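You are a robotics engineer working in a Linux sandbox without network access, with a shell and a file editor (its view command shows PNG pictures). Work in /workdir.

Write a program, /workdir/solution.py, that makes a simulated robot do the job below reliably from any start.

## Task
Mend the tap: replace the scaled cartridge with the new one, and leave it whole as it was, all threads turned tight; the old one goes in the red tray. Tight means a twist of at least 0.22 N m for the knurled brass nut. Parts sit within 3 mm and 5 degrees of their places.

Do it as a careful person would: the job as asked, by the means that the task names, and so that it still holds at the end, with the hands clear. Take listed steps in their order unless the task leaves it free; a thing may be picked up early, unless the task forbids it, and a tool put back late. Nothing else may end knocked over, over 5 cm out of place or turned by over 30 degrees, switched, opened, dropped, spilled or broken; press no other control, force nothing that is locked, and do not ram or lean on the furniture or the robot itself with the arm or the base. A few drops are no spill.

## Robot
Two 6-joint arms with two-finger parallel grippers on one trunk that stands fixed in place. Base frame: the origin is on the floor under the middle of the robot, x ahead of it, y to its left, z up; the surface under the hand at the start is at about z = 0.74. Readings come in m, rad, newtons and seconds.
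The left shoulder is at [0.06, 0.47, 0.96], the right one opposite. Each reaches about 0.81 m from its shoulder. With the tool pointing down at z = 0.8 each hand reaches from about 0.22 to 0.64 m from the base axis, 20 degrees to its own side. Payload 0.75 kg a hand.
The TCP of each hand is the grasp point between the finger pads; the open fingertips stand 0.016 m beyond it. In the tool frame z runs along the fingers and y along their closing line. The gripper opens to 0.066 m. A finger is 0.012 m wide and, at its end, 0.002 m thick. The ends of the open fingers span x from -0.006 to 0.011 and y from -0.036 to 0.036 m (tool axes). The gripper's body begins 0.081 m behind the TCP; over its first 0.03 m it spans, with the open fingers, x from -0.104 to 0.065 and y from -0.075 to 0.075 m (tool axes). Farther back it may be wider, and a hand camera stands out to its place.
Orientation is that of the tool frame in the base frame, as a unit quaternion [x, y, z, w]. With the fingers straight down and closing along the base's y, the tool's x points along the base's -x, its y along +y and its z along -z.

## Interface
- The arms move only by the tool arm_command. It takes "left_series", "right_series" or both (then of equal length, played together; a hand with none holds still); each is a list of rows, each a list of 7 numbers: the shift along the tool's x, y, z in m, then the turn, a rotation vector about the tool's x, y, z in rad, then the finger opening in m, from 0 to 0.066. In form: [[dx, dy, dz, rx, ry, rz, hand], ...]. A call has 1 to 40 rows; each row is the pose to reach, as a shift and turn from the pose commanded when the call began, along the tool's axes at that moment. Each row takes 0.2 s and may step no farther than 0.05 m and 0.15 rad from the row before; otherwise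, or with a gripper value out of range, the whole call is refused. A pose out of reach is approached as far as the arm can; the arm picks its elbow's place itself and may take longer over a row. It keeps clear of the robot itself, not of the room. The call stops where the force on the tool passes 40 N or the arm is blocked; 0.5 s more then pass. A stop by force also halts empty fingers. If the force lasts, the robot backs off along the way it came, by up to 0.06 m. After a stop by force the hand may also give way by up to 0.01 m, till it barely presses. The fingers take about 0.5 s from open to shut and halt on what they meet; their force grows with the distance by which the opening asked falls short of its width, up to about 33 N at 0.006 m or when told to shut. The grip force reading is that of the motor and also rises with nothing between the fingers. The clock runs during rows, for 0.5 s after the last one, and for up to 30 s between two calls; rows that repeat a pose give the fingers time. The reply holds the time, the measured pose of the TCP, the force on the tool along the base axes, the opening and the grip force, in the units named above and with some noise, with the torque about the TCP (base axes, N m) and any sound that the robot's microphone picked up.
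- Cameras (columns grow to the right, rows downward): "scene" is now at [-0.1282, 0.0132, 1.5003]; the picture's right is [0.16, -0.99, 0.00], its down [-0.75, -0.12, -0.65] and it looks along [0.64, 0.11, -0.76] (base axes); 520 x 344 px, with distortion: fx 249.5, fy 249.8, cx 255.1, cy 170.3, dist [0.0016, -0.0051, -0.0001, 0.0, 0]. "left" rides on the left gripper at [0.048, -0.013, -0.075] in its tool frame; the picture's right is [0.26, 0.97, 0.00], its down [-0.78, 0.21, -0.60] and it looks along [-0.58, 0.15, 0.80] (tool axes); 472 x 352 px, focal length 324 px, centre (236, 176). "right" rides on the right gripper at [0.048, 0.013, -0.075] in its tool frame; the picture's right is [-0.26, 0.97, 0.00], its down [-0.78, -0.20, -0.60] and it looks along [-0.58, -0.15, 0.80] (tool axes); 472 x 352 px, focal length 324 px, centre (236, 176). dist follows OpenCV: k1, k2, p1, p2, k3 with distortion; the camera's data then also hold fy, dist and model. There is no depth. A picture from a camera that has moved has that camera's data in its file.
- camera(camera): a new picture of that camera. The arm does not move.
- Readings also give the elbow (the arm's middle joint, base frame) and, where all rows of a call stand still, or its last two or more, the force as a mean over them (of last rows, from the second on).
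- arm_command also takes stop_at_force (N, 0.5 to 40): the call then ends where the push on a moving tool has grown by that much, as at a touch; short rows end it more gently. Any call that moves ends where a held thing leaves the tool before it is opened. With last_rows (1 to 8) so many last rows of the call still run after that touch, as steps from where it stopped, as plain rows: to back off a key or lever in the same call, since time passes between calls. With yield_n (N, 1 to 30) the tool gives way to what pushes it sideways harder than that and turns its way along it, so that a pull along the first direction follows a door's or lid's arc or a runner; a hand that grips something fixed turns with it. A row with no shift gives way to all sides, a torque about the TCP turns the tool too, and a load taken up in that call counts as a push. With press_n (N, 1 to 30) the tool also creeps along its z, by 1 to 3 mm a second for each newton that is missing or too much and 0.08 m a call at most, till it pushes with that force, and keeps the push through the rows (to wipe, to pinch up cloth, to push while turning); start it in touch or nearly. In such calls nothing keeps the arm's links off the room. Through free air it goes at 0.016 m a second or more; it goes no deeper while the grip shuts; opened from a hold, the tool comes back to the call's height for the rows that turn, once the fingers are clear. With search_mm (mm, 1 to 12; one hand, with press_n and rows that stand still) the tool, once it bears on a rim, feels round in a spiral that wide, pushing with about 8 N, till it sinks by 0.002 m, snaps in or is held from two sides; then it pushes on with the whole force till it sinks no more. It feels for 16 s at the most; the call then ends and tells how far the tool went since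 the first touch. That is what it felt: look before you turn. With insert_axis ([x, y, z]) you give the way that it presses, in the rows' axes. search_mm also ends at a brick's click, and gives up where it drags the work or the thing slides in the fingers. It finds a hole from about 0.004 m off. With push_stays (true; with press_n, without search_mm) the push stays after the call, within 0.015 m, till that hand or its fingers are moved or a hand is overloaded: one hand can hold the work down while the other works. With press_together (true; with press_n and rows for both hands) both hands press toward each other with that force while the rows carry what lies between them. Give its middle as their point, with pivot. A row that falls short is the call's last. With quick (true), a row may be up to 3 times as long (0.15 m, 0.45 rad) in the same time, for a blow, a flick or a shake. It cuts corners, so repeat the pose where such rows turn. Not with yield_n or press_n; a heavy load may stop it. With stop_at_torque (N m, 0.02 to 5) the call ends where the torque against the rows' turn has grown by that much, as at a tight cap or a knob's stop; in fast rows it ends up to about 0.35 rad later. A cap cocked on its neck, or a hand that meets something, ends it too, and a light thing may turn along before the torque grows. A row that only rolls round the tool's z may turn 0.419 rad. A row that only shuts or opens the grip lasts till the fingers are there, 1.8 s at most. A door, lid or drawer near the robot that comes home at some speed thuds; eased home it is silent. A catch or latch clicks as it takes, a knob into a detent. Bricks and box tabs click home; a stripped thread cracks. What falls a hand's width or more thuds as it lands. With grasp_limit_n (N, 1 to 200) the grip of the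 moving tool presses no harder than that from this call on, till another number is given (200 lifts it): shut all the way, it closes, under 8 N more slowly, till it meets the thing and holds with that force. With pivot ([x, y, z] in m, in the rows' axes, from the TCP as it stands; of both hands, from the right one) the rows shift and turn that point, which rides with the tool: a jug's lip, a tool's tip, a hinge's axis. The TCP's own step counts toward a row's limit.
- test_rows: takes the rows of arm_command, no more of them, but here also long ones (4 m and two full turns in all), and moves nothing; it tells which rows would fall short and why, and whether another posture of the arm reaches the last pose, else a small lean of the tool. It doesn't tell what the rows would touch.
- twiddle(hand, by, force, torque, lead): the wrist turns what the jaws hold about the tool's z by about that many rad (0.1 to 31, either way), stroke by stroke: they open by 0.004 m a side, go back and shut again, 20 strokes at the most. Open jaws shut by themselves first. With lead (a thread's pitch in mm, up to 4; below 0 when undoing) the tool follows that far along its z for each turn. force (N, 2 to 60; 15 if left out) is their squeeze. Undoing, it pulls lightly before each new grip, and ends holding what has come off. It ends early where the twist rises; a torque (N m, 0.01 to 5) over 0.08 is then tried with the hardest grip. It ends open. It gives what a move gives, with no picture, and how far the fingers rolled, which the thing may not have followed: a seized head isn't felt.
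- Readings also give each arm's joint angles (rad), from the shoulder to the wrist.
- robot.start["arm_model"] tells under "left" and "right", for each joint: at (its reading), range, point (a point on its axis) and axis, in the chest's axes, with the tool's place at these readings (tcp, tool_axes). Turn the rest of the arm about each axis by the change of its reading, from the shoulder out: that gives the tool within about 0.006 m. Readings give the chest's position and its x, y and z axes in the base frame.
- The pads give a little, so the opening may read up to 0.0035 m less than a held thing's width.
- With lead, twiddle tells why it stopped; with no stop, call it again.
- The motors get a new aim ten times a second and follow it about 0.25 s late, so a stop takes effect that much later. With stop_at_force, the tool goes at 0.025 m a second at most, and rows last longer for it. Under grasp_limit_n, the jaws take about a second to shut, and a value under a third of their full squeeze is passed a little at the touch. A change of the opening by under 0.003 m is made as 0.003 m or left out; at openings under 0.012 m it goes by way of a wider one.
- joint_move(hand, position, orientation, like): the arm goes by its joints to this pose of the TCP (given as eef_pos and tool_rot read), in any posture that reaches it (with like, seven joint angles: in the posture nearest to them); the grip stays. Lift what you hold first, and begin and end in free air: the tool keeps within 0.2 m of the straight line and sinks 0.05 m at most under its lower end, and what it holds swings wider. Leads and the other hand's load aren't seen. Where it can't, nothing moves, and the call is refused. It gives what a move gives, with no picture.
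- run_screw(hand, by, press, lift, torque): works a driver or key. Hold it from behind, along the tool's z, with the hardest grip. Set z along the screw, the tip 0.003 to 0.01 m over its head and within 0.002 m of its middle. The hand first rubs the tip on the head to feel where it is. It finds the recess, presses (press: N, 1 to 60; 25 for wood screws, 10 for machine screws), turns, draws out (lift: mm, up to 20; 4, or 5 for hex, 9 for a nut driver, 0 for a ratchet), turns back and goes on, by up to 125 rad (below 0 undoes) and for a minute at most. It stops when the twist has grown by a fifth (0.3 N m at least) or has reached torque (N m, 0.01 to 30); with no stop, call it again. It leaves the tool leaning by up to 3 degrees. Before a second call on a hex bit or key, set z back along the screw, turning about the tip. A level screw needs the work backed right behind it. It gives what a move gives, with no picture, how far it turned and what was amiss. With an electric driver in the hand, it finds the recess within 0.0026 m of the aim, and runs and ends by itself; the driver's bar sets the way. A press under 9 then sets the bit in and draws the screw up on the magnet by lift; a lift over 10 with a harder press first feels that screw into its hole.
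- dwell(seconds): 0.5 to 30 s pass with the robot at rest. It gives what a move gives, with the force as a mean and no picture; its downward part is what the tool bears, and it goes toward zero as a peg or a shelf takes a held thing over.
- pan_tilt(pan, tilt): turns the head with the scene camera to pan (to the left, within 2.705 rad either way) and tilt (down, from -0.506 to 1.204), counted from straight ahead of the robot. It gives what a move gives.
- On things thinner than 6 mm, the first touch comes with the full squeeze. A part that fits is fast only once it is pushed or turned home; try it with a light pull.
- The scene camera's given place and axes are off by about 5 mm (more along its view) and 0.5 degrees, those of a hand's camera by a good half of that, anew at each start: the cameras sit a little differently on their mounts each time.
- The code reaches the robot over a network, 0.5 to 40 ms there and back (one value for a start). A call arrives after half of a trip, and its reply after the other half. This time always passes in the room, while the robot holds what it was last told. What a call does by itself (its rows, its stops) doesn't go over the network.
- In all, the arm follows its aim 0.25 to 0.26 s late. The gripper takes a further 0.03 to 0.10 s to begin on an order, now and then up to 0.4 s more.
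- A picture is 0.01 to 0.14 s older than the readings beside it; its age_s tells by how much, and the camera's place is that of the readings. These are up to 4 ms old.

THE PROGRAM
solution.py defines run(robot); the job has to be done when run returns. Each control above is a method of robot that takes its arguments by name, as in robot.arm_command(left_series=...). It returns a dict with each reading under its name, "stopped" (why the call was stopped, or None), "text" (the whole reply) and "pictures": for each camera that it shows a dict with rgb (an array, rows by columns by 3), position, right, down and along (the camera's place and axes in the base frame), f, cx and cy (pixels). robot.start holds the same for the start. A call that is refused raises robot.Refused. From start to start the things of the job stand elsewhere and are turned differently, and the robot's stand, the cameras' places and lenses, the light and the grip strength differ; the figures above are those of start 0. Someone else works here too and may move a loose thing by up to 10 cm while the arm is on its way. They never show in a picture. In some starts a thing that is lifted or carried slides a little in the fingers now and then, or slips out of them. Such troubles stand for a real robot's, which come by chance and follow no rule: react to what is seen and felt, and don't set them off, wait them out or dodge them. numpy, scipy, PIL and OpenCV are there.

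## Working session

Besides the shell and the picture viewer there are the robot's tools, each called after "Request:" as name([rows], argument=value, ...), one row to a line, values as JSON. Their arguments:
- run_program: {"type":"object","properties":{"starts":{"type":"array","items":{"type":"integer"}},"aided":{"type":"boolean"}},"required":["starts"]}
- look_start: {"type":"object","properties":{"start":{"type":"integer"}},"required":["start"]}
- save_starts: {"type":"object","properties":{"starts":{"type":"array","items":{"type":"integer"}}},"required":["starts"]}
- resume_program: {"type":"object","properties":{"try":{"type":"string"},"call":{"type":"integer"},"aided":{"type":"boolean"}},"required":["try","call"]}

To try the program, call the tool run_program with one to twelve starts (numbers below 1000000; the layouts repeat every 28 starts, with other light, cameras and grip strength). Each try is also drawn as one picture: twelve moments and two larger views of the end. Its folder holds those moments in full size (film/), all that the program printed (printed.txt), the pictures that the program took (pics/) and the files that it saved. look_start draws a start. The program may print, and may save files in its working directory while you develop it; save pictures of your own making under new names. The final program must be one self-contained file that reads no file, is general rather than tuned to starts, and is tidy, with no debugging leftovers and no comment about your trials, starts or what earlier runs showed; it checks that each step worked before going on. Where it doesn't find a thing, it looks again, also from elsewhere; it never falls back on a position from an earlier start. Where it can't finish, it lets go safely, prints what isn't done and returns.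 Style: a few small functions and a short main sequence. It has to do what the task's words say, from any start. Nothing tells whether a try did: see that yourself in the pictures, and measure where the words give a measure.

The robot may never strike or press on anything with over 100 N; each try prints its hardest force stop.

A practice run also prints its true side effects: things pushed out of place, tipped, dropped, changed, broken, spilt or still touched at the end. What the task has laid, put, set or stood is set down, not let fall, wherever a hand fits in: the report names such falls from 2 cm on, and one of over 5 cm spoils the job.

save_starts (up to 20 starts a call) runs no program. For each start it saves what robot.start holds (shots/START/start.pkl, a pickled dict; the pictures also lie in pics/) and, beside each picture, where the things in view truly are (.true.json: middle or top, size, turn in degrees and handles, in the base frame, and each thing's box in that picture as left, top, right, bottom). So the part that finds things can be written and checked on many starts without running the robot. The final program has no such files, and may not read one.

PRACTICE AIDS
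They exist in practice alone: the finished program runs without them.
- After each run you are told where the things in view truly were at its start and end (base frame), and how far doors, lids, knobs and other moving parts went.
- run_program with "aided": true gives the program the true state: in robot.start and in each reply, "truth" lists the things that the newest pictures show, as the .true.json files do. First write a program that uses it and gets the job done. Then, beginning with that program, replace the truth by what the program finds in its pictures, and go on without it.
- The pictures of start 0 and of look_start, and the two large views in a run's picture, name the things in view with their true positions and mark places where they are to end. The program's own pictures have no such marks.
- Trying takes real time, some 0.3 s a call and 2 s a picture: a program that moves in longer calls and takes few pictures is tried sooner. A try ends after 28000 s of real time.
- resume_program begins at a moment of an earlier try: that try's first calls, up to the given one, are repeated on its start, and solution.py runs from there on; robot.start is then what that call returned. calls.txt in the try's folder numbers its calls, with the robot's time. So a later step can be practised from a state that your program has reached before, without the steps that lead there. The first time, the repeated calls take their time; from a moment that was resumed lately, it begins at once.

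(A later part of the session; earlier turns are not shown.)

View /workdir/runs/025_start8/film.png

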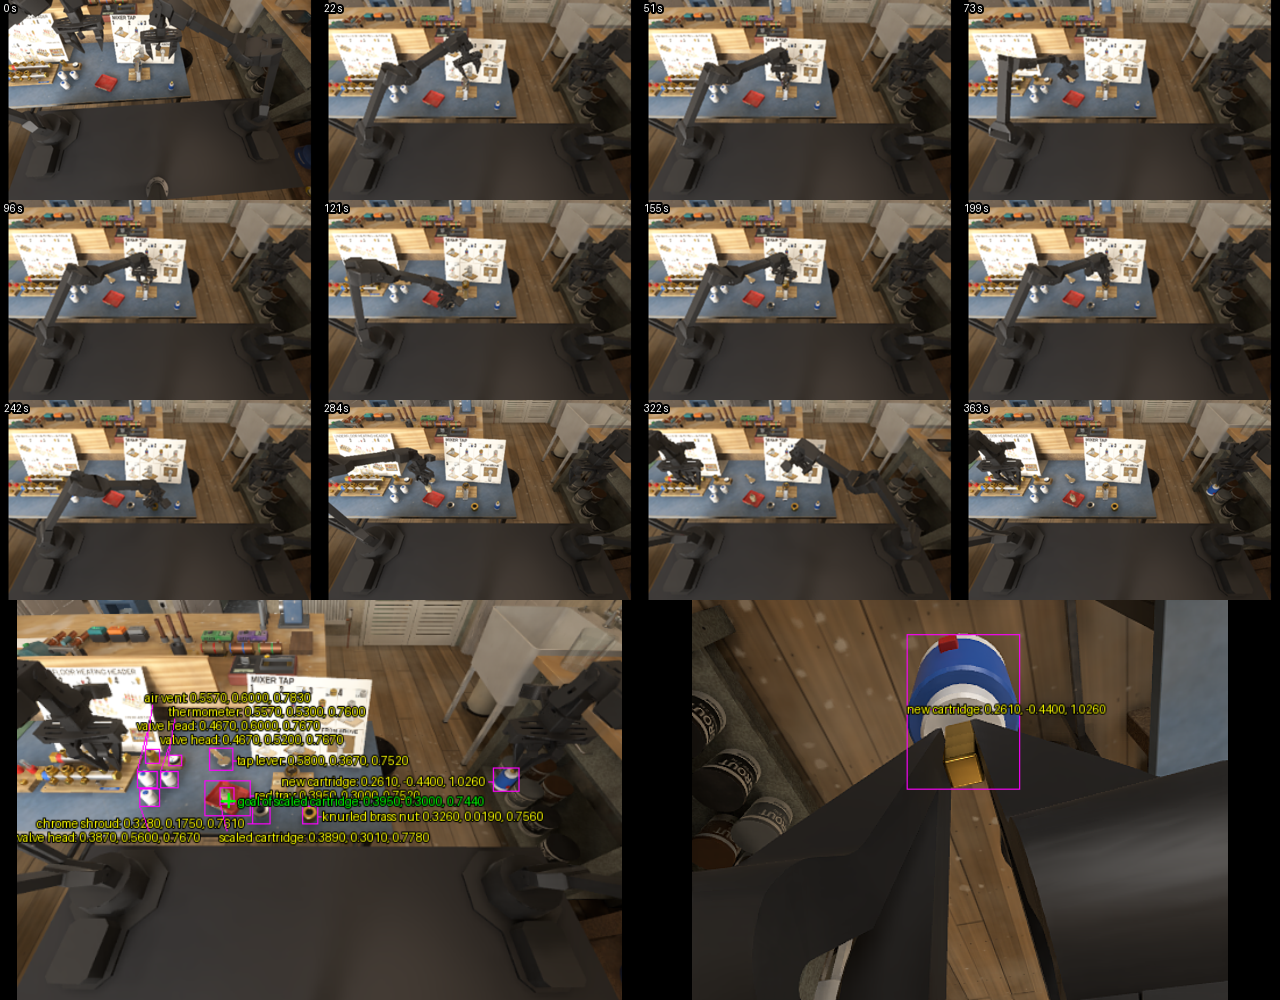

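```bash
cd /workdir && ls && wc -l src/*.py && cat src/a_geom.py src/b_arm.py
```

```text
V.pkl
arm1.py
dev1.py
dev2.py
dev3.py
dev4.py
dev5.py
dev6.py
dev7.py
devlib.py
devlog.py
ed.py
exp1.py
exp2.py
exp3.py
fit1.pkl
fit2.pkl
kin.py
lib0.py
mk.py
mont.py
old_b_arm.py
pics
runs
shots
solution.py
src
src_old
start0
t1.py
t10.py
t11.py
t12.py
t13.py
t14.py
t2.py
t20.py
t21.py
t22.py
t3.py
t4.py
t5.py
t6.py
t7.py
t8.py
t9.py
tab.py
tab2.py
v
   91 src/a_geom.py
  211 src/b_arm.py
   98 src/c_view.py
  171 src/d_parts.py
  142 src/e_calib.py
  211 src/f_bench.py
  335 src/g_skills.py
 1259 total
import copy

import cv2
import numpy as np
from scipy.ndimage import distance_transform_edt, map_coordinates
from scipy.optimize import least_squares
from scipy.spatial.transform import Rotation

# ---------------------------------------------------------------- geometry

DOWN = np.diag([-1.0, 1.0, -1.0])
UP = np.array([0.0, 0.0, 1.0])


class Failed(Exception):
    """A step did not work and cannot be put right."""


class Lost(Exception):
    """A part is not where it was thought to be, on the table or in the fingers."""


def rot(v):
    return cv2.Rodrigues(np.asarray(v, float))[0]


def rotvec(R):
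    return Rotation.from_matrix(R).as_rotvec()


def turn(angle):
    return rot(angle * UP)


def pose(p=(0, 0, 0), R=np.eye(3)):
    T = np.eye(4)
    T[:3, :3], T[:3, 3] = R, p
    return T


def inv(T):
    return pose(-T[:3, :3].T @ T[:3, 3], T[:3, :3].T)


def apply(T, points):
    return np.asarray(points) @ T[:3, :3].T + T[:3, 3]


def shifted(T, d):
    return pose(T[:3, 3] + d, T[:3, :3])


def backed(T, distance):
    """A hand pose drawn back along its fingers."""
    return shifted(T, -distance * T[:3, 2])


def raised(T, z):
    return shifted(T, max(0, z - T[2, 3]) * UP)


def upright(T):
    return pose(T[:3, 3], turn(bearing(T[:3, 0])))


def gap(A, B):
    """The shift and the turn that lead from pose A to pose B."""
    return np.r_[B[:3, 3] - A[:3, 3], rotvec(B[:3, :3] @ A[:3, :3].T)]


def wrap(angle):
    return (angle + np.pi) % (2 * np.pi) - np.pi


def bearing(v):
    return np.arctan2(v[1], v[0])


def norm(v):
    return np.linalg.norm(v, axis=-1)


def hand_rot(yaw, lean=0.0):
    """Fingers down, closing line level; the camera looks towards yaw and the tips lean that way."""
    return turn(yaw) @ rot([0, -lean, 0]) @ DOWN


def hand_yaw(T):
    return bearing(T[:3, 1]) - np.pi / 2


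# ---------------------------------------------------------------- arms

JOINTS = [0, 1, 3, 4, 5, 6]
OPEN = 0.066
UPPER, CRANK, FORE, WRIST = 0.30588, 0.1974, 0.3, 0.19975    # link lengths; the upper arm's bend
REACH = 0.600                                                # shoulder to wrist, with the elbow still bent
SAFE = 0.175                                                 # height of the TCP for crossing the table


def pitch(angle):
    return rot([0, angle, 0])


class Arm:
    """One arm. Poses are true TCP poses in the tap's frame, once calibrate() has fitted the model."""

    def __init__(self, robot, side):
        self.robot, self.side = robot, side
        model = robot.start['arm_model'][side]
        self.sense = np.array([1, 1, 1, 1, 1, 1] if side == 'right' else [-1, 1, 1, -1, 1, -1])
        self.root = np.array(robot.start['chest position']) + model['point'][1]
        self.offsets, self.base = np.zeros(6), np.eye(4)
        self.grip, self.way = OPEN, np.ones(6)
        self.part = self.hold = None
        self.calibrated = self.astray = False
        self.read(robot.start)
        self.aim = self.q
        self.mount = self.given_mount = inv(self.forward(self.q)) @ camera_pose(robot.start['pictures'][side])

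    def forward(self, q):
        """TCP pose in the base frame."""
        R = turn(q[0]) @ pitch(q[1] + q[2])
        wrist = self.root + UPPER * turn(q[0]) @ pitch(q[1] + CRANK) @ UP + FORE * R @ UP
        R = R @ turn(q[3]) @ pitch(q[4]) @ turn(q[5])
        return pose(wrist + WRIST * R @ UP, R)

    def inverse(self, T):
        """Joints for a TCP pose in the base frame; beyond reach the arm points at it."""
        wrist = T[:3, 3] - WRIST * T[:3, 2] - self.root
        bend = np.arccos(np.clip((wrist @ wrist - UPPER ** 2 - FORE ** 2) / (2 * UPPER * FORE), -0.9, 0.985))
        upper = np.arctan2(norm(wrist[:2]), wrist[2]) - np.arctan2(FORE * np.sin(bend), UPPER + FORE * np.cos(bend))
        M = (turn(bearing(wrist)) @ pitch(upper + bend)).T @ T[:3, :3]
        return np.array([bearing(wrist), upper - CRANK, bend + CRANK,
                         bearing(M[:, 2]), np.arccos(M[2, 2]), np.arctan2(M[2, 1], -M[2, 0])])

    def jacobian(self, q):
        T = self.forward(q)
        return np.transpose([gap(T, self.forward(q + 1e-5 * e)) / 1e-5 for e in np.eye(6)])

    def fuse(self, q, T, weight=(8, 8, 8, 1, 1, 1)):
        """The joint readings, refined by a pose reading."""
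        weight = np.array(weight)
        J = self.jacobian(q) * weight[:, None]
        return q + np.linalg.solve(J.T @ J + 0.5 * np.eye(6), J.T @ (weight * gap(self.forward(q), T)))

    def true_pose(self, q):
        return self.base @ self.forward(q + self.offsets)

    def joints_for(self, goal):
        return self.inverse(inv(self.base) @ goal) - self.offsets

    @property
    def pose(self):
        return self.true_pose(self.q)

    @property
    def shoulder(self):
        return apply(self.base, self.root)

    def roll_of(self, T):
        """How far the hand is turned from the plane of the arm."""
        return wrap(hand_yaw(T) - bearing(T[:3, 3] - self.shoulder))

    def reaches(self, T):
        wrist = T[:3, 3] - WRIST * T[:3, 2] - self.shoulder
        return norm(wrist) < REACH and norm(wrist[:2]) > 0.15 and abs(self.roll_of(T)) < 2.9

    def leant(self, T, pivot=None):
        """The pose, leant back about the TCP or a given point until it is in reach."""
        pivot = T[:3, 3] if pivot is None else pivot
        across = np.cross(pivot - self.shoulder, UP)
        for lean in np.arange(0, 1, 0.02):
            option = pose(pivot, rot(lean * across / norm(across))) @ shifted(T, -pivot)
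            if self.reaches(option):
                return option
        return T

    def read(self, reply):
        self.reply = reply
        value = lambda name: np.array(reply[f'{self.side}_{name}'])
        reading = pose(value('eef_pos'), Rotation.from_quat(value('tool_rot')).as_matrix())
        self.q = self.fuse(value('joint angles')[JOINTS] * self.sense, reading)
        self.width = float(value('grip_width'))
        self.force = self.base[:3, :3] @ value('contact_force')
        self.torque = self.base[:3, :3] @ value('ft_torque')

    def heard(self, sound):
        return any(sound in line for line in self.reply['text'].splitlines() if 'heard' in line)

    def command(self, rows, **options):
        """One call to the robot. False if it was stopped; the robot then aims at where the hand is."""
        self.read(self.robot.arm_command(**{self.side + '_series': rows}, **options))
        if self.reply['stopped']:
            self.aim, self.astray = self.q, True
        if self.part and abs(self.width - self.part.width) > 0.004:
            raise Lost
        return not self.reply['stopped']

    def lag(self, q, way):
        """By how much the aim must lead each joint, against its friction and the arm's weight."""
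        out = norm((self.forward(q)[:3, 3] - self.root)[:2]) - 0.55
        ahead = [0.0025, -0.005 - 0.025 * out, -0.004, 0.0025, 0.0045, 0.0033]
        back = [-0.0025, -0.050 - 0.084 * out, -0.014, -0.0025, -0.0035, -0.0033]
        return np.where(way > 0, ahead, back)

    def send(self, aims, **options):
        """Play joint aims, one per row."""
        steps = [inv(self.forward(self.aim)) @ self.forward(aim) for aim in aims]
        self.aim = aims[-1]
        return self.command([[*T[:3, 3].tolist(), *rotvec(T[:3, :3]).tolist(), self.grip] for T in steps], **options)

    def play(self, aims, rest=1, **options):
        """Play joint aims, with rows put in where a step would be too long."""
        rows = [self.aim]
        for aim in aims:
            step = gap(self.forward(rows[-1]), self.forward(aim))
            n = int(max(norm(step[:3]) / 0.043, norm(step[3:]) / 0.135)) + 1
            rows += list(np.linspace(rows[-1], aim, n + 1)[1:])
        rows = rows[1:] + rows[-1:] * rest
        return all(self.send(rows[k:k + 40], **options) for k in range(0, len(rows), 40))

    def follow(self, path, **options):
        """Go through true poses, one per row, with the joints' friction made up for."""
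        q, aims = self.q, []
        for goal in path:
            step = self.joints_for(goal) - q
            self.way = np.where(np.abs(step) > 0.0007, np.sign(step), self.way)
            q = q + step
            aims.append(q + self.lag(q, self.way))
        return self.play(aims, **options)

    def line(self, start, goal, step):
        """Poses on the straight way, with the wrist rolling within its range."""
        spin = wrap(bearing(goal[:3, 3] - self.shoulder) - bearing(start[:3, 3] - self.shoulder))
        spin += self.roll_of(goal) - self.roll_of(start)
        tilt = rotvec(goal[:3, :3] @ (turn(spin) @ start[:3, :3]).T)
        way = goal[:3, 3] - start[:3, 3]
        n = int(max(norm(way) / step, np.hypot(spin, norm(tilt)) / 0.125)) + 1
        return [pose(start[:3, 3] + way * t, rot(tilt * t) @ turn(spin * t) @ start[:3, :3])
                for t in np.arange(1, n + 1) / n]

    def go(self, *goals, step=0.025, **options):
        path = [self.pose]
        for goal in goals:
            path += self.line(path[-1], goal, step)
        return self.follow(path[1:], **options)

    def travel(self, goal):
        """Go up to the safe height, across, and down to the goal."""
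        up, over = (self.leant(raised(T, SAFE)) for T in (self.pose, goal))
        if self.astray:
            self.go(up)
            self.sync()
        self.go(up, up, over, over, goal)

    def roll(self, angle, step, **options):
        """Turn the hand about its own axis, clockwise as seen from above."""
        angles = np.linspace(0, angle, int(abs(angle) / step) + 2).tolist()
        for k in range(1, len(angles), 39):
            rows = [[0, 0, 0, 0, 0, a - angles[k - 1], self.grip] for a in angles[k:k + 39]]
            self.aim = self.aim + np.r_[np.zeros(5), rows[-1][5]]
            if not self.command(rows + rows[-1:], **options):
                return False
        return True

    def set_grip(self, width):
        if width != self.grip:
            self.grip = width
            self.send([self.aim] * 3)

    def let_go(self, width=OPEN):
        """Stop pushing, and open the fingers."""
        self.part = None
        self.go(self.pose)
        self.set_grip(width)
        if self.astray:
            self.sync()

    def jump(self, aim):
        """A free move by the joints; it also tells us exactly what the aim is."""
        self.aim, self.astray, T = aim, False, self.forward(aim)
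        self.read(self.robot.joint_move(hand=self.side, position=T[:3, 3].tolist(),
                                        orientation=Rotation.from_matrix(T[:3, :3]).as_quat().tolist(),
                                        like=np.insert(aim * self.sense, 2, 0).tolist()))

    def sync(self):
        """Aim at where the hand is, after the robot has moved the aim by itself."""
        self.jump(self.q + (self.lag(self.q, 1) + self.lag(self.q, -1)) / 2)

    @property
    def rest(self):
        """A pose clear of the work and of the scene camera's view."""
        return self.base @ pose([0.26, 0.93 * self.root[1], 1.07], DOWN)

    def look(self):
        view = View(self.robot.camera(camera=self.side)['pictures'][self.side])
        view.q = self.fuse(self.q, view.pose @ inv(self.given_mount), (30, 30, 30, 10, 10, 10))
        view.pose = self.true_pose(view.q) @ self.mount
        return view
```

```bash
cd /workdir && cat src/c_view.py src/d_parts.py
```

```text
# ---------------------------------------------------------------- pictures

def camera_pose(picture):
    axes = np.c_[picture['right'], picture['down'], picture['along']]
    return pose(picture['position'], Rotation.from_matrix(axes).as_matrix())


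class View:
    """A picture with its camera's pose."""

    def __init__(self, picture):
        self.rgb = np.asarray(picture['rgb'], np.float32)
        self.pose = camera_pose(picture)
        self.focal = np.array([picture['f'], picture.get('fy', picture['f'])])
        self.centre = np.array([picture['cx'], picture['cy']]) - 0.5
        self.dist = picture.get('dist', (0, 0))

    def project(self, points, camera=None):
        p = apply(inv(self.pose if camera is None else camera), points)
        xy = np.clip(p[..., :2] / np.maximum(p[..., 2:], 1e-3), -2, 2)
        r2 = (xy * xy).sum(-1, keepdims=True)
        return xy * (1 + self.dist[0] * r2 + self.dist[1] * r2 ** 2) * self.focal + self.centre

    def shows(self, points):
        pixels = self.project(points)
        return ((pixels > 4) & (pixels < np.array(self.rgb.shape[1::-1]) - 5)).all(-1)

    def colours(self, pixels):
        """Colours at an array of pixels; black outside the picture."""
        flat = [pixels[..., 1], pixels[..., 0]]
        return np.stack([map_coordinates(self.rgb[..., k], flat, order=1) for k in range(3)], -1)


def level_grid(centre, half, cell, z):
    steps = np.arange(-round(half / cell), round(half / cell) + 1) * cell
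    x, y = np.meshgrid(centre[0] + steps, centre[1] + steps, indexing='ij')
    return np.stack([x, y, np.full_like(x, z)], -1)


def hues(rgb):
    """Logarithms of red over blue and red over green, and the brightness."""
    log = np.log(rgb + 4)
    return log[..., 0] - log[..., 2], log[..., 0] - log[..., 1], rgb.mean(-1)


def is_mat(rgb):
    warm, red, bright = hues(rgb)
    return (warm < 0.12) & (warm > -0.7) & (red > -0.4) & (red < 0.08) & (bright > 25)


def is_wood(rgb):
    warm, red, bright = hues(rgb)
    return (warm > 0.35) & (red > 0.08) & (red < 0.55) & (bright > 40)


def is_red(rgb):
    warm, red, bright = hues(rgb)
    return (red > 0.6) & (warm > 0.6) & (bright > 20)


def is_blue(rgb):
    warm, red, bright = hues(rgb)
    return (warm < -0.7) & (warm - red < -0.33) & (bright > 15)


def is_brass(rgb):
    warm, red, bright = hues(rgb)
    return (warm - red > 0.3) & (red < 0.5) & (bright > 20)


def is_pale(rgb):
    warm, red, bright = hues(rgb)
    return (warm > -0.15) & (warm - red < 0.4) & (red < 0.3)


def normals(view, points, outward, along):
    """Pixels of contour points and the contour's outward normals in the picture."""
    pixels = view.project(points)
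    tangent = view.project(points + 1e-4 * along) - pixels
    normal = np.c_[tangent[:, 1], -tangent[:, 0]] / (norm(tangent)[:, None] + 1e-12)
    side = ((view.project(points + 1e-4 * outward) - pixels) * normal).sum(1)
    return pixels, normal * np.where(side < 0, -1, 1)[:, None]


def profiles(view, pixels, normal, span):
    """Colours across a contour, every half pixel from inside to outside."""
    steps = np.arange(-2 * span, 2 * span + 1) / 2
    return steps, view.colours(pixels[:, None] + normal[:, None] * steps[:, None])


def peak_offsets(steps, strength):
    """Place of each row's highest peak, finer than the steps."""
    best = strength.argmax(1)
    near = np.abs(np.arange(len(steps)) - best[:, None]) <= 3
    weight = np.clip(strength - 0.4 * strength.max(1, keepdims=True), 0, None) * near + 1e-9 * near
    return weight @ steps / weight.sum(1)


# ---------------------------------------------------------------- the parts and their pose in a picture

SIGHT = np.geomspace(0.0007, 0.08, 16)                     # steps along a line of sight
STANDING = np.array([0.007, 0.007, 0.004, 0.004, 0.004, 0.08])   # how far a standing part may be from its guess
TILTED = np.array([0.005, 0.005, 0.004, 0.12, 0.12, 0.08])
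IN_HAND = np.array([0.006, 0.001, 0.006, 0.01, 0.15, 0.05])      # and one in the fingers, along the tool's axes


class Part:
    """A turned part. Its frame is at its foot and lines up with the tap's frame when it is seated.

    Sizes are in mm: the heights of its seat and of the grip, its width in the fingers, its rims as
    (radius, height) from the foot up, straight edges by their ends, and spots as a point, a radius
    and 1 for red or -1 for blue. A ring on its top has a telling colour.
    """

    def __init__(self, name, seat, grip, width, push, rims, colour, rods=(), spots=(), stem=(), travel=0):
        self.name, self.push, self.colour, self.keyed = name, push, colour[0], bool(spots)
        self.seat, self.grip, self.width = pose(seat / 1000 * UP), grip / 1000, width / 1000
        self.travel = travel / 1000
        self.opening = min(OPEN, self.width + 0.019)
        self.profile = np.array([*rims, *stem]) / 1000
        self.radius, self.height = self.profile.max(0)
        self.spots = [(np.array(point) / 1000, size / 1000, sign) for point, size, sign in spots]
        self.top = np.array([turn(a) @ [colour[1], 0, colour[2]] for a in np.arange(12) * np.pi / 6]) / 1000
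        edges = [(turn(a) @ [r, 0, z], turn(a)[:, 1]) for r, z in rims for a in np.arange(40) * np.pi / 20]
        self.round = len(edges)
        for p, q in np.array(rods):
            shares = np.linspace(0.15, 0.85, 4 + int(norm(q - p) / 5))
            edges += [(p + share * (q - p), (q - p) / norm(q - p)) for share in shares]
        self.points, self.along = np.moveaxis(np.array(edges), 1, 0) / [[[1000]], [[1]]]
        self.pose, self.known = self.seat, True

    @property
    def on_tap(self):
        return norm(self.pose[:2, 3]) < 0.015

    def gripped(self):
        """Its pose once the fingers have set it upright."""
        return upright(self.pose @ pose(self.grip * UP)) @ pose(-self.grip * UP)

    def sees(self, eye, points):
        """Which of its points the part does not itself hide from an eye in its frame."""
        ray = points[:, None] + (eye - points)[:, None] / norm(eye - points)[:, None, None] * SIGHT[:, None]
        radius = np.interp(ray[..., 2], self.profile[:, 1], self.profile[:, 0], left=0, right=0)
        return (norm(ray[..., :2]) > radius - 0.0001).all(1)

    def edges(self, view, T, count=None):
        """The points of its edges that are in view at pose T, and the edges' directions there."""
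        points, along = self.points[:count], self.along[:count]
        seen = self.sees(apply(inv(T), view.pose[:3, 3]), points) & view.shows(apply(T, points))
        return points[seen], along[seen]


def cartridge(name, colour, rims):
    top = [turn(k * np.pi / 2) @ [4.2, 4.2, 67.5] for k in range(5)]
    rods = [*zip(top, top[1:]), *[(p, p * [1, 1, 0.72]) for p in top[:4]]]
    rims = [(17.3, 0), *rims, (17.4, 39), (12.3, 39.5), (12.4, 46.5)]
    return Part(name, 60, 61, 7.8, 20, rims, (colour, 15, 39), rods, [((-18.8, 0, 18), 3, 1)], [(4.2, 48), (4.2, 68)])


def make_parts():
    handle = [((-26, y, 21.5), (-89, y, 22.5)) for y in (-10, 10)] + [((-90.5, -9, 22.5), (-90.5, 9, 22.5))]
    dots = [((-12, 4, 23.5), 2.4, 1), ((-12, -4, 23.5), 2.4, -1)]
    return (Part('lever', 113, 13, 46.8, 24, [(23.9, 0), (23.9, 21), (21.9, 23.4)], (is_pale, 17, 23), handle, dots),
            Part('shroud', 70, 24, 51, 24, [(26, 0), (26, 35), (24.1, 39), (14.1, 41)], (is_pale, 19, 40)),
            Part('nut', 72.5, 18, 45.6, 10, [(22.8, 0), (22.9, 29.9), (22, 31), (12.9, 31.1)], (is_brass, 17.5, 31), travel=4.5),
            cartridge('old cartridge', is_pale, []),
            cartridge('new cartridge', is_blue, [(17.4, 8.7)]))


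def edge_field(view, blur):
    """Per pixel, how clear an edge is and twice the angle of its normal, as a complex number."""
    log = cv2.GaussianBlur(np.log(view.rgb + 20), (0, 0), 0.8)
    slope = cv2.Sobel(log, -1, 1, 0, scale=1 / 8) + 1j * cv2.Sobel(log, -1, 0, 1, scale=1 / 8)
    field = (slope * slope).sum(-1)
    field /= np.abs(field) + 0.03 ** 2
    return cv2.GaussianBlur(field.real, (0, 0), blur) + 1j * cv2.GaussianBlur(field.imag, (0, 0), blur)


def edge_scores(view, blur, edges, poses):
    """For each pose, the mean strength of the picture's edges along those of the model."""
    points, along = (e @ poses[:, :3, :3].transpose(0, 2, 1) for e in edges)
    points += poses[:, None, :3, 3]
    pixels = view.project(points)
    way = (view.project(points + 1e-4 * along) - pixels) @ [1, 1j] + 1e-12
    inside = view.shows(points)
    column, row = np.moveaxis(np.round(pixels).astype(int), -1, 0) * inside
    strength = -(edge_field(view, blur)[row, column] * np.conj(way) / way).real
    return (strength * inside).sum(1) / max(len(edges[0]), 50)


def nudged(guess, frame, steps):
    """Copies of a pose, each shifted and turned by one row of steps along the axes of a frame."""
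    moves = np.tile(np.eye(4), (len(steps), 1, 1))
    moves[:, :3, :3], moves[:, :3, 3] = Rotation.from_rotvec(steps[:, 3:]).as_matrix(), steps[:, :3]
    return frame @ moves @ inv(frame) @ guess


def tints(view, points, sign):
    """How red (sign 1) or blue (-1) the picture is at some points."""
    log = np.log(view.colours(view.project(points)) + 20)
    return log[..., 1 - sign] - log[..., 1]


def part_marks(view, part, T, span):
    """Points of the part, with the pixels and normals of the edges and spots that the picture shows near them."""
    points, along = part.edges(view, T)
    pixels, normal = normals(view, apply(T, points), UP, along @ T[:3, :3].T)
    steps, rgb = profiles(view, pixels, normal, span + 1)
    strength = norm(rgb[:, 3:] - rgb[:, :-3]) / (rgb.mean((1, 2))[:, None] + 20)
    steps = (steps[3:] + steps[:-3]) / 2
    found = pixels + normal * peak_offsets(steps, strength * (1 - 0.4 * (steps / span) ** 2))[:, None]
    seen = strength.max(1) > 0.1
    rows = list(zip(points[seen], found[seen], normal[seen]))
    for point, size, sign in part.spots:
        patch = apply(T, point) + level_grid((0, 0), 1.6 * size, size / 8, 0) @ view.pose[:3, :3].T
        tint = tints(view, patch, sign)
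        weight = np.clip(tint - (tint.max() + np.percentile(tint, 30)) / 2, 0, None) + 1e-9
        if tint.max() > 0.3 and part.sees(apply(inv(T), view.pose[:3, 3]), point[None])[0]:
            middle = (view.project(patch) * weight[..., None]).sum((0, 1)) / weight.sum()
            rows += [(point, middle, n) for n in 2 * np.eye(2)]
    return [np.array([row[k] for row in rows]).reshape(-1, n) for k, n in enumerate((3, 2, 2))]


def fit_part(view, part, guess, spread, frame=None):
    """The part's pose near a guess, within a spread along the axes of a frame, and how clearly it is seen."""
    def misfit(x):
        T = nudged(guess, frame, x[None])[0]
        return np.r_[x / spread, ((view.project(apply(T, points)) - pixels) * normal).sum(1)]

    frame = guess if frame is None else frame
    random, steps = np.random.default_rng(0), np.zeros((1, 6))
    for blur, share, keep in ((3, 1, 24), (1.6, 0.25, 8), (0.8, 0.08, 1)):
        steps = np.repeat(steps, 1200 // len(steps), 0) + share * random.uniform(-1, 1, (1200, 6)) * spread
        steps = steps[np.argsort(-edge_scores(view, blur, part.edges(view, guess), nudged(guess, frame, steps)))[:keep]]
    for span in (3, 2, 2):
        points, pixels, normal = part_marks(view, part, nudged(guess, frame, steps)[0], span)
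        steps[0] = least_squares(misfit, steps[0], x_scale=spread, loss='soft_l1', f_scale=0.4, max_nfev=6).x
    poses = nudged(guess, frame, steps)
    return poses[0], edge_scores(view, 0.5, part.edges(view, poses[0]), poses)[0]


def spun(view, part, T):
    """The pose turned about its axis so that the part's spots match, and whether they do."""
    poses = nudged(T, T, np.outer(np.radians(np.arange(0, 360, 3)), [0, 0, 0, 0, 0, 1]))
    match = np.ones(len(poses))
    for point, _, sign in part.spots:
        points = poses[:, :3, :3] @ point + T[:3, 3]
        seen = part.sees(apply(inv(T), view.pose[:3, 3]), apply(inv(T), points))
        match = np.minimum(match, tints(view, points, sign) * seen)
    match = sum(np.roll(match, k) for k in range(-2, 3)) / 5
    return poses[match.argmax()], match.max() > 0.25


def scan(view, part, places):
    """The best pose of the part standing at one of these places, its score, and whether its turn is known."""
    places = places[part.colour(view.colours(view.project(places[:, None] + part.top))).mean(1) > 0.4]
    places = places[view.shows(places + part.height * UP)]
    best = (None, 0, False)
    if len(places):
        edges = part.edges(view, pose(view.pose[:3, 3] + 0.25 * view.pose[:3, 2]), part.round)
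        scores = edge_scores(view, 1.5, edges, nudged(np.eye(4), np.eye(4), np.c_[places, 0 * places]))
        for _ in range(3):
            place = places[scores.argmax()]
            scores[norm(places - place) < 0.02] = -1
            T, sure = spun(view, part, fit_part(view, part, spun(view, part, pose(place))[0], STANDING)[0])
            best = max(best, (*fit_part(view, part, T, STANDING / 2), sure), key=lambda found: found[1])
    return best
```

```bash
cd /workdir && cat src/e_calib.py src/f_bench.py
```

```text
# ---------------------------------------------------------------- finding the tap, calibrating on it

TABLE = 0.74
BOARD = np.array([0.05, 0.075, 0.009])                     # half depth, half width, height
FINGERS = np.array([[[0.0168, -0.0051], [0.0095, 0.0149], [-0.0011, 0.0154], [-0.0027, -0.0046]],
                    [[0.0159, -0.0060], [0.0096, 0.0140], [-0.0005, 0.0140], [-0.0047, -0.0060]]])   # x, z


def find_board(view):
    """Rough pose of the tap in the base frame: a wooden rectangle of its size with mat all round."""
    cell = 0.004
    grid = level_grid((0.42, 0), 0.5, cell, TABLE + 0.005)
    rgb = view.colours(view.project(grid))
    wood, mat = is_wood(rgb).astype(np.float32), is_mat(rgb).astype(np.float32)
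    best = (0, None)
    for yaw in np.radians(np.arange(-80, 81, 2.5)):
        x, y, _ = np.moveaxis(np.abs(level_grid((0, 0), 0.12, cell, 0) @ turn(yaw)), -1, 0)
        wings = (x < BOARD[0]) & (y < BOARD[1]) & (y > 0.025)
        around = (x < BOARD[0] + 0.015) & (y < BOARD[1] + 0.015) & (y > 0.025) & ~wings
        score = (cv2.filter2D(wood, -1, (wings / wings.sum()).astype(np.float32))
                 * cv2.filter2D(mat - 0.5 * wood, -1, (around / around.sum()).astype(np.float32)))
        if score.max() > best[0]:
            best = (score.max(), pose([*grid.reshape(-1, 3)[score.argmax(), :2], TABLE], turn(yaw)))
    return best[1] if best[0] > 0.3 else None


def board_outline(camera):
    """Points on the board's silhouette, with their outward and along directions."""
    rows = []
    for outward in np.array([[1, 0, 0], [0, 1, 0], [-1, 0, 0], [0, -1, 0.0]]):
        along = np.cross(UP, outward)
        middle = outward * BOARD
        if (camera[:3, 3] - middle) @ outward < 0:
            middle[2] = BOARD[2]
        rows += [(middle + t * along * BOARD, outward, along) for t in np.linspace(-0.9, 0.9, 24)]
    return np.moveaxis(np.array(rows), 1, 0)


def board_edges(view, span):
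    """Model points, and the pixels and normals where wood truly meets mat near them."""
    points, outward, along = board_outline(view.pose)
    pixels, normal = normals(view, points, outward, along)
    steps, rgb = profiles(view, pixels, normal, span + 3)
    warmth = rgb[..., 0] - rgb[..., 2]
    border = is_wood(rgb[:, :-12]) & is_mat(rgb[:, 12:])
    strength = (warmth[:, 4:-8] - warmth[:, 8:-4]) * border
    seen = strength.max(1) > 15
    found = pixels + normal * peak_offsets(steps[6:-6], strength)[:, None]
    return points[seen], found[seen], normal[seen]


def finger_edges(arm, views, span):
    """Points on the outline of the open fingertips (tool frame), and where the pictures show them."""
    rows = []
    for y in (-OPEN / 2, OPEN / 2):
        corners = np.insert(FINGERS[int(y * arm.mount[1, 3] < 0)], 1, y, axis=1)
        for p, q, outward in zip(corners, corners[1:], ([1, 0, 0], [0, 0, 1], [-1, 0, 0])):
            rows += [(p + t * (q - p), outward, (q - p) / norm(q - p)) for t in np.linspace(0.15, 0.85, 6)]
    points, outward, along = np.moveaxis(np.array(rows, float), 1, 0)
    view = copy.copy(views[0])
    view.rgb, view.pose = np.mean([v.rgb for v in views], 0), arm.mount
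    pixels, normal = normals(view, points, outward, along)
    steps, rgb = profiles(view, pixels, normal, span + 1)
    bright = np.log(rgb.mean(-1) + 10)
    strength = bright[:, 4:] - bright[:, :-4]
    seen = strength.max(1) > 0.25
    return points[seen], (pixels + normal * peak_offsets(steps[2:-2], strength)[:, None])[seen], normal[seen]


def lever_marks(view, lever):
    T, score = fit_part(view, lever, lever.seat, STANDING / 2)
    points, pixels, normal = part_marks(view, lever, T, 2)
    return apply(lever.seat, points), pixels, normal * 0.7 * (score > 0.4)


def fit_model(arm, views, spans, lever=None):
    """Fit joint offsets, camera mount and tap pose so that all views agree with the tap's known shape."""
    base = arm.base

    def take(x):
        arm.offsets = x[:6]
        arm.mount = arm.given_mount @ pose(x[6:9], rot(x[9:12]))
        arm.base = pose(x[12:15], turn(x[15])) @ base
        for view in views:
            view.pose = arm.true_pose(view.q) @ arm.mount

    def misfit(x):
        take(x)
        errors = [((view.project(points) - pixels) * normal).sum(1)
                  for view, (points, pixels, normal) in zip(views, marks)]
        fingers = ((views[0].project(tips[0], arm.mount) - tips[1]) * tips[2]).sum(1)
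        return np.concatenate([0.5 * x / spread, fingers] + errors)

    spread = np.repeat([0.02, 0.01, 0.04, 0.003, 0.005, 0.02, 0.1], [1, 2, 3, 3, 3, 3, 1])
    mount = inv(arm.given_mount) @ arm.mount
    x = np.r_[arm.offsets, mount[:3, 3], rotvec(mount[:3, :3]), np.zeros(4)]
    take(x)
    on_lever = [lever_marks(view, lever) for view in views if lever]
    for span in spans:
        tips = finger_edges(arm, views, min(span, 20))
        marks = [board_edges(view, span) for view in views]
        if lever:
            marks = [[np.r_[a, b] for a, b in zip(*both)] for both in zip(marks, on_lever)]
        x = least_squares(misfit, x, x_scale=spread, loss='soft_l1', f_scale=max(0.4, span / 10), max_nfev=15).x
        errors = np.abs(misfit(x)[len(x) + len(tips[0]):])
    return (errors < 1).sum() / len(views), np.median(errors) if len(errors) else np.inf


def view_pose(arm, target, yaw, distance, tip=0.0):
    """A hand pose that has the target between its fingers in the picture, leant back till it is in reach."""
    R, camera = hand_rot(yaw, tip), arm.mount[:3, 3]
    return arm.leant(pose(target + R @ camera * (distance / norm(camera) - 1), R), target)


def calibrate(arm, lever):
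    """Look at the tap from several sides and fit the arm's model to the pictures."""
    def look_from(height, side, distance, tip):
        T = view_pose(arm, height * UP, bearing(-arm.shoulder) + side + 0.3 * attempt, distance, tip)
        if arm.reaches(T) and T[2, 3] > 0.165:
            arm.go(T, rest=2) if views else arm.travel(T)
            views.append(arm.look())

    views = []
    arm.set_grip(OPEN)
    for attempt in range(3):
        for far in ((0, 0.33, -0.15), (-1.3, 0.3, -0.2), (-0.3, 0.25, -0.35), (1.3, 0.29, -0.25)):
            look_from(0.04, *far)
            if views:
                fit_model(arm, views, (30, 15, 8) if len(views) < 3 else (15, 6))
        for side in (2.2, 0.7, -0.7, -2.2) if lever.on_tap else ():
            look_from(0.13, side, 0.145, 0)
        if len(views) > 2:
            fit_model(arm, views, (8, 4, 2))
            edges, error = fit_model(arm, views, (3, 2), lever if lever.on_tap else None)
            arm.robot.note('calib', arm.side, views, edges, error, arm.offsets, inv(arm.given_mount) @ arm.mount, arm.base)  # DEV
            print('calib', arm.side, len(views), edges, error, np.degrees(arm.offsets).round(2), (inv(arm.given_mount) @ arm.mount)[:3, 3].round(4), inv(arm.base)[:3, 3].round(4))  # DEV
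            arm.calibrated = edges > 25 and error < 0.4
            if arm.calibrated:
                return
    raise Failed(f'the {arm.side} hand camera cannot be matched to the tap')


# ---------------------------------------------------------------- the table: what stands where, and where there is room

CELL, HALF = 0.004, 0.48
GRID = level_grid((0, 0), HALF, CELL, 0)
TAP_POSTS = [(0, 0, 0.027, 0.08), (0, 0.025, 0.062, 0.01), (0, -0.025, 0.062, 0.01),
             *[(x, 0, 0.015, 0.063) for x in np.linspace(-0.03, -0.089, 6)]]      # x, y, radius, height
TRAY_RADIUS, TRAY_FLOOR, TRAY_RIM = 0.078, 0.004, 0.025


def closed(mask, size):
    """A mask with the gaps filled that are narrower than size."""
    return distance_transform_edt(distance_transform_edt(~mask) * CELL <= size / 2) * CELL > size / 2


def cells(layer, points):
    """The values of a layer over GRID at some points."""
    index = np.clip(np.round((points[..., :2] + HALF) / CELL).astype(int), 0, len(GRID) - 1)
    return layer[index[..., 0], index[..., 1]]


def blobs(mask):
    """The cells of each patch in a mask over GRID, the largest first."""
    count, labels = cv2.connectedComponents(mask.astype(np.uint8))
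    return sorted((GRID[labels == k] for k in range(1, count)), key=len, reverse=True)


def part_posts(part, T):
    """Upright cylinders that cover the part at pose T."""
    if part.name == 'lever':
        posts = [(0, 0, 0.024, 0.025)] + [(x, 0, 0.012, 0.025) for x in np.linspace(-0.03, -0.082, 4)]
    else:
        posts = [(0, 0, part.radius + 0.002, min(part.height, 0.048)), (0, 0, 0.006, part.height)]
    return np.array([(*apply(T, [x, y, 0])[:2], r, T[2, 3] + z) for x, y, r, z in posts])


def hand_points(opening):
    """Points on the fingers and on the underside of the gripper, in the tool's frame."""
    sections = ((0.016, 0.011, 0.003), (0, 0.015, 0.011), (-0.025, 0.024, 0.026), (-0.05, 0.03, 0.04))
    fingers = [(x, side * (opening / 2 + y), z) for z, front, thick in sections
               for x in (-0.006, front) for y in (0, thick) for side in (-1, 1)]
    body = [(x, y, -0.081) for x in np.linspace(-0.104, 0.065, 8) for y in np.linspace(-0.075, 0.075, 7)]
    return np.array(fingers + body)


def clearance(points, posts):
    beside = norm(points[:, None, :2] - posts[:, :2]) - posts[:, 2]
    return np.maximum(beside, points[:, None, 2] - posts[:, 3]).min()


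class Bench:
    """The arms, the parts and the table, in the tap's frame: its origin is on the table under the tap's axis."""

    def __init__(self, robot):
        self.robot, self.parts = robot, make_parts()
        self.arms = [Arm(robot, side) for side in ('left', 'right')]
        self.frame = np.eye(4)
        self.parts[-1].pose, self.parts[-1].known = pose([-0.1, 0, 0]), False

    def picture(self, pan=0.0, tilt=0.95):
        if norm(np.array(self.robot.dwell(seconds=0.5)['head pan, tilt']) - (pan, tilt)) > 0.03:
            self.robot.pan_tilt(pan=pan, tilt=tilt)
            self.robot.dwell(seconds=1)
        view = View(self.robot.camera(camera='scene')['pictures']['scene'])
        view.pose = self.frame @ view.pose
        return view

    def set_up(self):
        """Find the tap, take the nearer arm for it, and map the table."""
        for arm in self.arms:
            arm.jump(arm.joints_for(arm.rest))
        for pan in (0, 0.3, -0.3):
            view = self.picture(pan)
            tap = find_board(view)
            if tap is not None:
                break
        else:
            raise Failed('the tap is not to be seen')
        for arm in self.arms:
            arm.base = inv(tap)
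        self.main, self.helper = sorted(self.arms, key=lambda arm: norm(arm.shoulder[:2]))
        self.arm = self.main
        calibrate(self.main, self.parts[0])
        self.helper.base = self.main.base
        self.frame = pose(R=self.arm.base[:3, :3]) @ pose(-tap[:3, 3])
        view.pose = self.frame @ view.pose
        self.map_table(view)

    def map_table(self, view):
        """Take the mat's colour, its extent and the leaflet from a picture with no arm in the way."""
        rgb = view.colours(view.project(GRID))
        beside = is_mat(rgb) & (np.abs(GRID[..., 0]) < 0.07) & (np.abs(np.abs(GRID[..., 1]) - 0.1) < 0.015)
        self.mat = np.median(hues(rgb[beside]), 1)
        warm, _, bright = hues(rgb)
        paper = closed((bright > 1.45 * self.mat[2]) & (warm < 0.35) & (GRID[..., 0] > 0.03), 0.04)
        depth = distance_transform_edt(~closed(~paper, 0.07))[::5, ::5] * CELL
        inside = (depth > 0) & (depth < 0.13)
        self.leaflet = np.c_[GRID[::5, ::5][inside, :2], np.full(inside.sum(), 0.015), 2 * depth[inside] + 0.01]
        self.table = closed(self.bare(rgb), 0.14)
        self.survey(view)
        self.first_room = self.room

    def take_arm(self, arm):
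        """Let one arm work, with the other out of its way."""
        if arm is not self.arm:
            self.arm.travel(self.arm.rest)
            self.arm = arm
        if not arm.calibrated:
            calibrate(arm, self.parts[0])
        return arm

    def bare(self, rgb):
        warm, red, bright = hues(cv2.GaussianBlur(rgb, (0, 0), 0.7))
        return closed((np.abs(warm - self.mat[0]) < 0.16) & (np.abs(red - self.mat[1]) < 0.09)
                      & (bright > 0.45 * self.mat[2]) & (bright < 1.6 * self.mat[2]), 0.01)

    def survey(self, view=None):
        """Bring the free room, the tray and the place of a loose new cartridge up to date."""
        view, new = view or self.picture(), self.parts[-1]
        self.room = distance_transform_edt(self.bare(view.colours(view.project(GRID))) & self.table) * CELL
        rgb = view.colours(view.project(GRID + 0.02 * UP))
        red = blobs(is_red(rgb) & self.table)
        self.tray = None
        if red and len(red[0]) * CELL ** 2 > 0.005:
            self.tray = np.r_[cv2.minAreaRect(red[0][:, :2].astype(np.float32))[0], TRAY_FLOOR]
        blue = blobs(is_blue(rgb) & self.table & (np.abs(GRID[..., 1]) < 0.37))
        if blue and not (new.known and new.on_tap) and self.arm.part is not new:
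            if not new.known or norm(blue[0].mean(0) - new.pose[:3, 3]) > 0.025:
                new.pose, new.known = pose(blue[0].mean(0)), False
        self.robot.note('survey', self.room < 0.001, self.tray, new.pose)  # DEV

    def find_tray(self):
        for pan in (0, 0.3, -0.3):
            self.survey(self.picture(pan))
            if self.tray is not None:
                return
        raise Failed('the red tray is not to be seen')

    def arm_for(self, position):
        """The main arm, unless the place is far from it and nearer to the other one."""
        main, helper = (norm((position - arm.shoulder)[:2]) for arm in (self.main, self.helper))
        return self.helper if main > max(0.585, helper) and norm(position[:2]) > 0.03 else self.main

    def posts(self, but=None):
        """Upright cylinders that cover all that a hand could run into."""
        tray = [] if self.tray is None else [(*self.tray[:2], TRAY_RADIUS, TRAY_RIM)]
        parts = [part_posts(part, part.pose) for part in self.parts if part is not but]
        return np.vstack([TAP_POSTS + tray, self.leaflet, *parts])


def facing(arm, position, grasp, side=0.0):
    """The part's pose at a position, turned so that the hand points away from its shoulder."""
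    return pose(position, turn(bearing(position - arm.shoulder) + side - hand_yaw(grasp)))


def grasps(part, leans):
    """Hand poses in the part's frame that hold it, with their lean."""
    yaws = {'lever': [0, 0.5, -0.5, np.pi, 2.64, -2.64]}.get(part.name, np.arange(16) * np.pi / 8)
    for lean in leans:
        for yaw in yaws[::4] if 'cartridge' in part.name else yaws:
            R = hand_rot(yaw, lean)
            yield pose((part.grip + 0.005 * np.sin(lean)) * UP - 0.006 * R[:, 2], R), lean


def effort(arm, T):
    """How awkward a hand pose is; infinite if it, or the way up from it, is out of reach."""
    if not arm.reaches(T) or not arm.reaches(raised(T, SAFE - 0.015)):
        return np.inf
    return 0.02 * arm.roll_of(T) ** 2


def plan_grasp(bench, arm, part, start, goal=None, keyed=True):
    """The best grasp that takes the part from start to goal, and its pose there. None if there is none."""
    posts, hand, best = bench.posts(part), hand_points(part.opening), (np.inf, None)
    most = 0.41 if part.name != 'old cartridge' else 0.71 if start[2, 3] < 0.03 else 0.11 if goal is not None else 0.31
    for grasp, lean in grasps(part, np.arange(0, most, 0.05)):
        cost = 2 * lean + effort(arm, start @ grasp) + 0.1 * (abs(wrap(hand_yaw(grasp))) > 0.1)
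        if cost < best[0]:
            room = clearance(apply(start @ grasp, hand), posts)
            cost += 60 * max(0, 0.012 - room) if room > 0.001 else np.inf
            ends = [goal] if keyed or goal is None else [goal, facing(arm, goal[:3, 3], grasp)]
            for k, end in enumerate(ends):
                total = cost + 0.15 * k + (0 if end is None else effort(arm, end @ grasp))
                best = min(best, (total, (grasp, end)), key=lambda option: option[0])
    return best[1]


def plan_spot(bench, arm, suits=lambda spot: True):
    """A pose on the bare mat for the part that the arm holds."""
    part, grasp, posts = arm.part, inv(arm.hold), bench.posts(arm.part)
    places = GRID[::3, ::3].reshape(-1, 3)
    beside = (norm(places[:, None, :2] - posts[:, :2]) - posts[:, 2]).min(1)
    room, out = np.minimum(cells(bench.room, places), beside), norm((places - arm.shoulder)[:, :2])
    shared = np.max([norm((places - other.shoulder)[:, :2]) for other in bench.arms], 0) < 0.63
    cost = norm(places) - 4 * np.minimum(room, 0.065) + 2 * np.maximum(0, np.abs(out - 0.44) - 0.08) + 0.05 * shared
    order = [k for k in np.argsort(cost) if room[k] > part.radius + 0.008 and 0.27 < out[k] < 0.75]
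    hand = hand_points(part.opening)
    for margin in (0.025, 0.012):
        for k in order:
            for side in (0, 0.6, -0.6, 1.3, -1.3, 2.1, -2.1):
                spot = facing(arm, places[k], grasp, side)
                if effort(arm, spot @ grasp) == np.inf:
                    continue
                points, own = apply(spot @ grasp, hand), part_posts(part, spot)
                if ((cells(bench.room, own) - own[:, 2]).min() > 0.6 * margin
                        and cells(bench.room, points[points[:, 2] < 0.06]).min() > 0.2 * margin
                        and min(clearance(points, posts), clearance(own * [1, 1, 0, 0], posts) - part.radius) > margin
                        and suits(spot)):
                    return spot
    raise Failed(f'there is no room on the table for the {part.name}')
```

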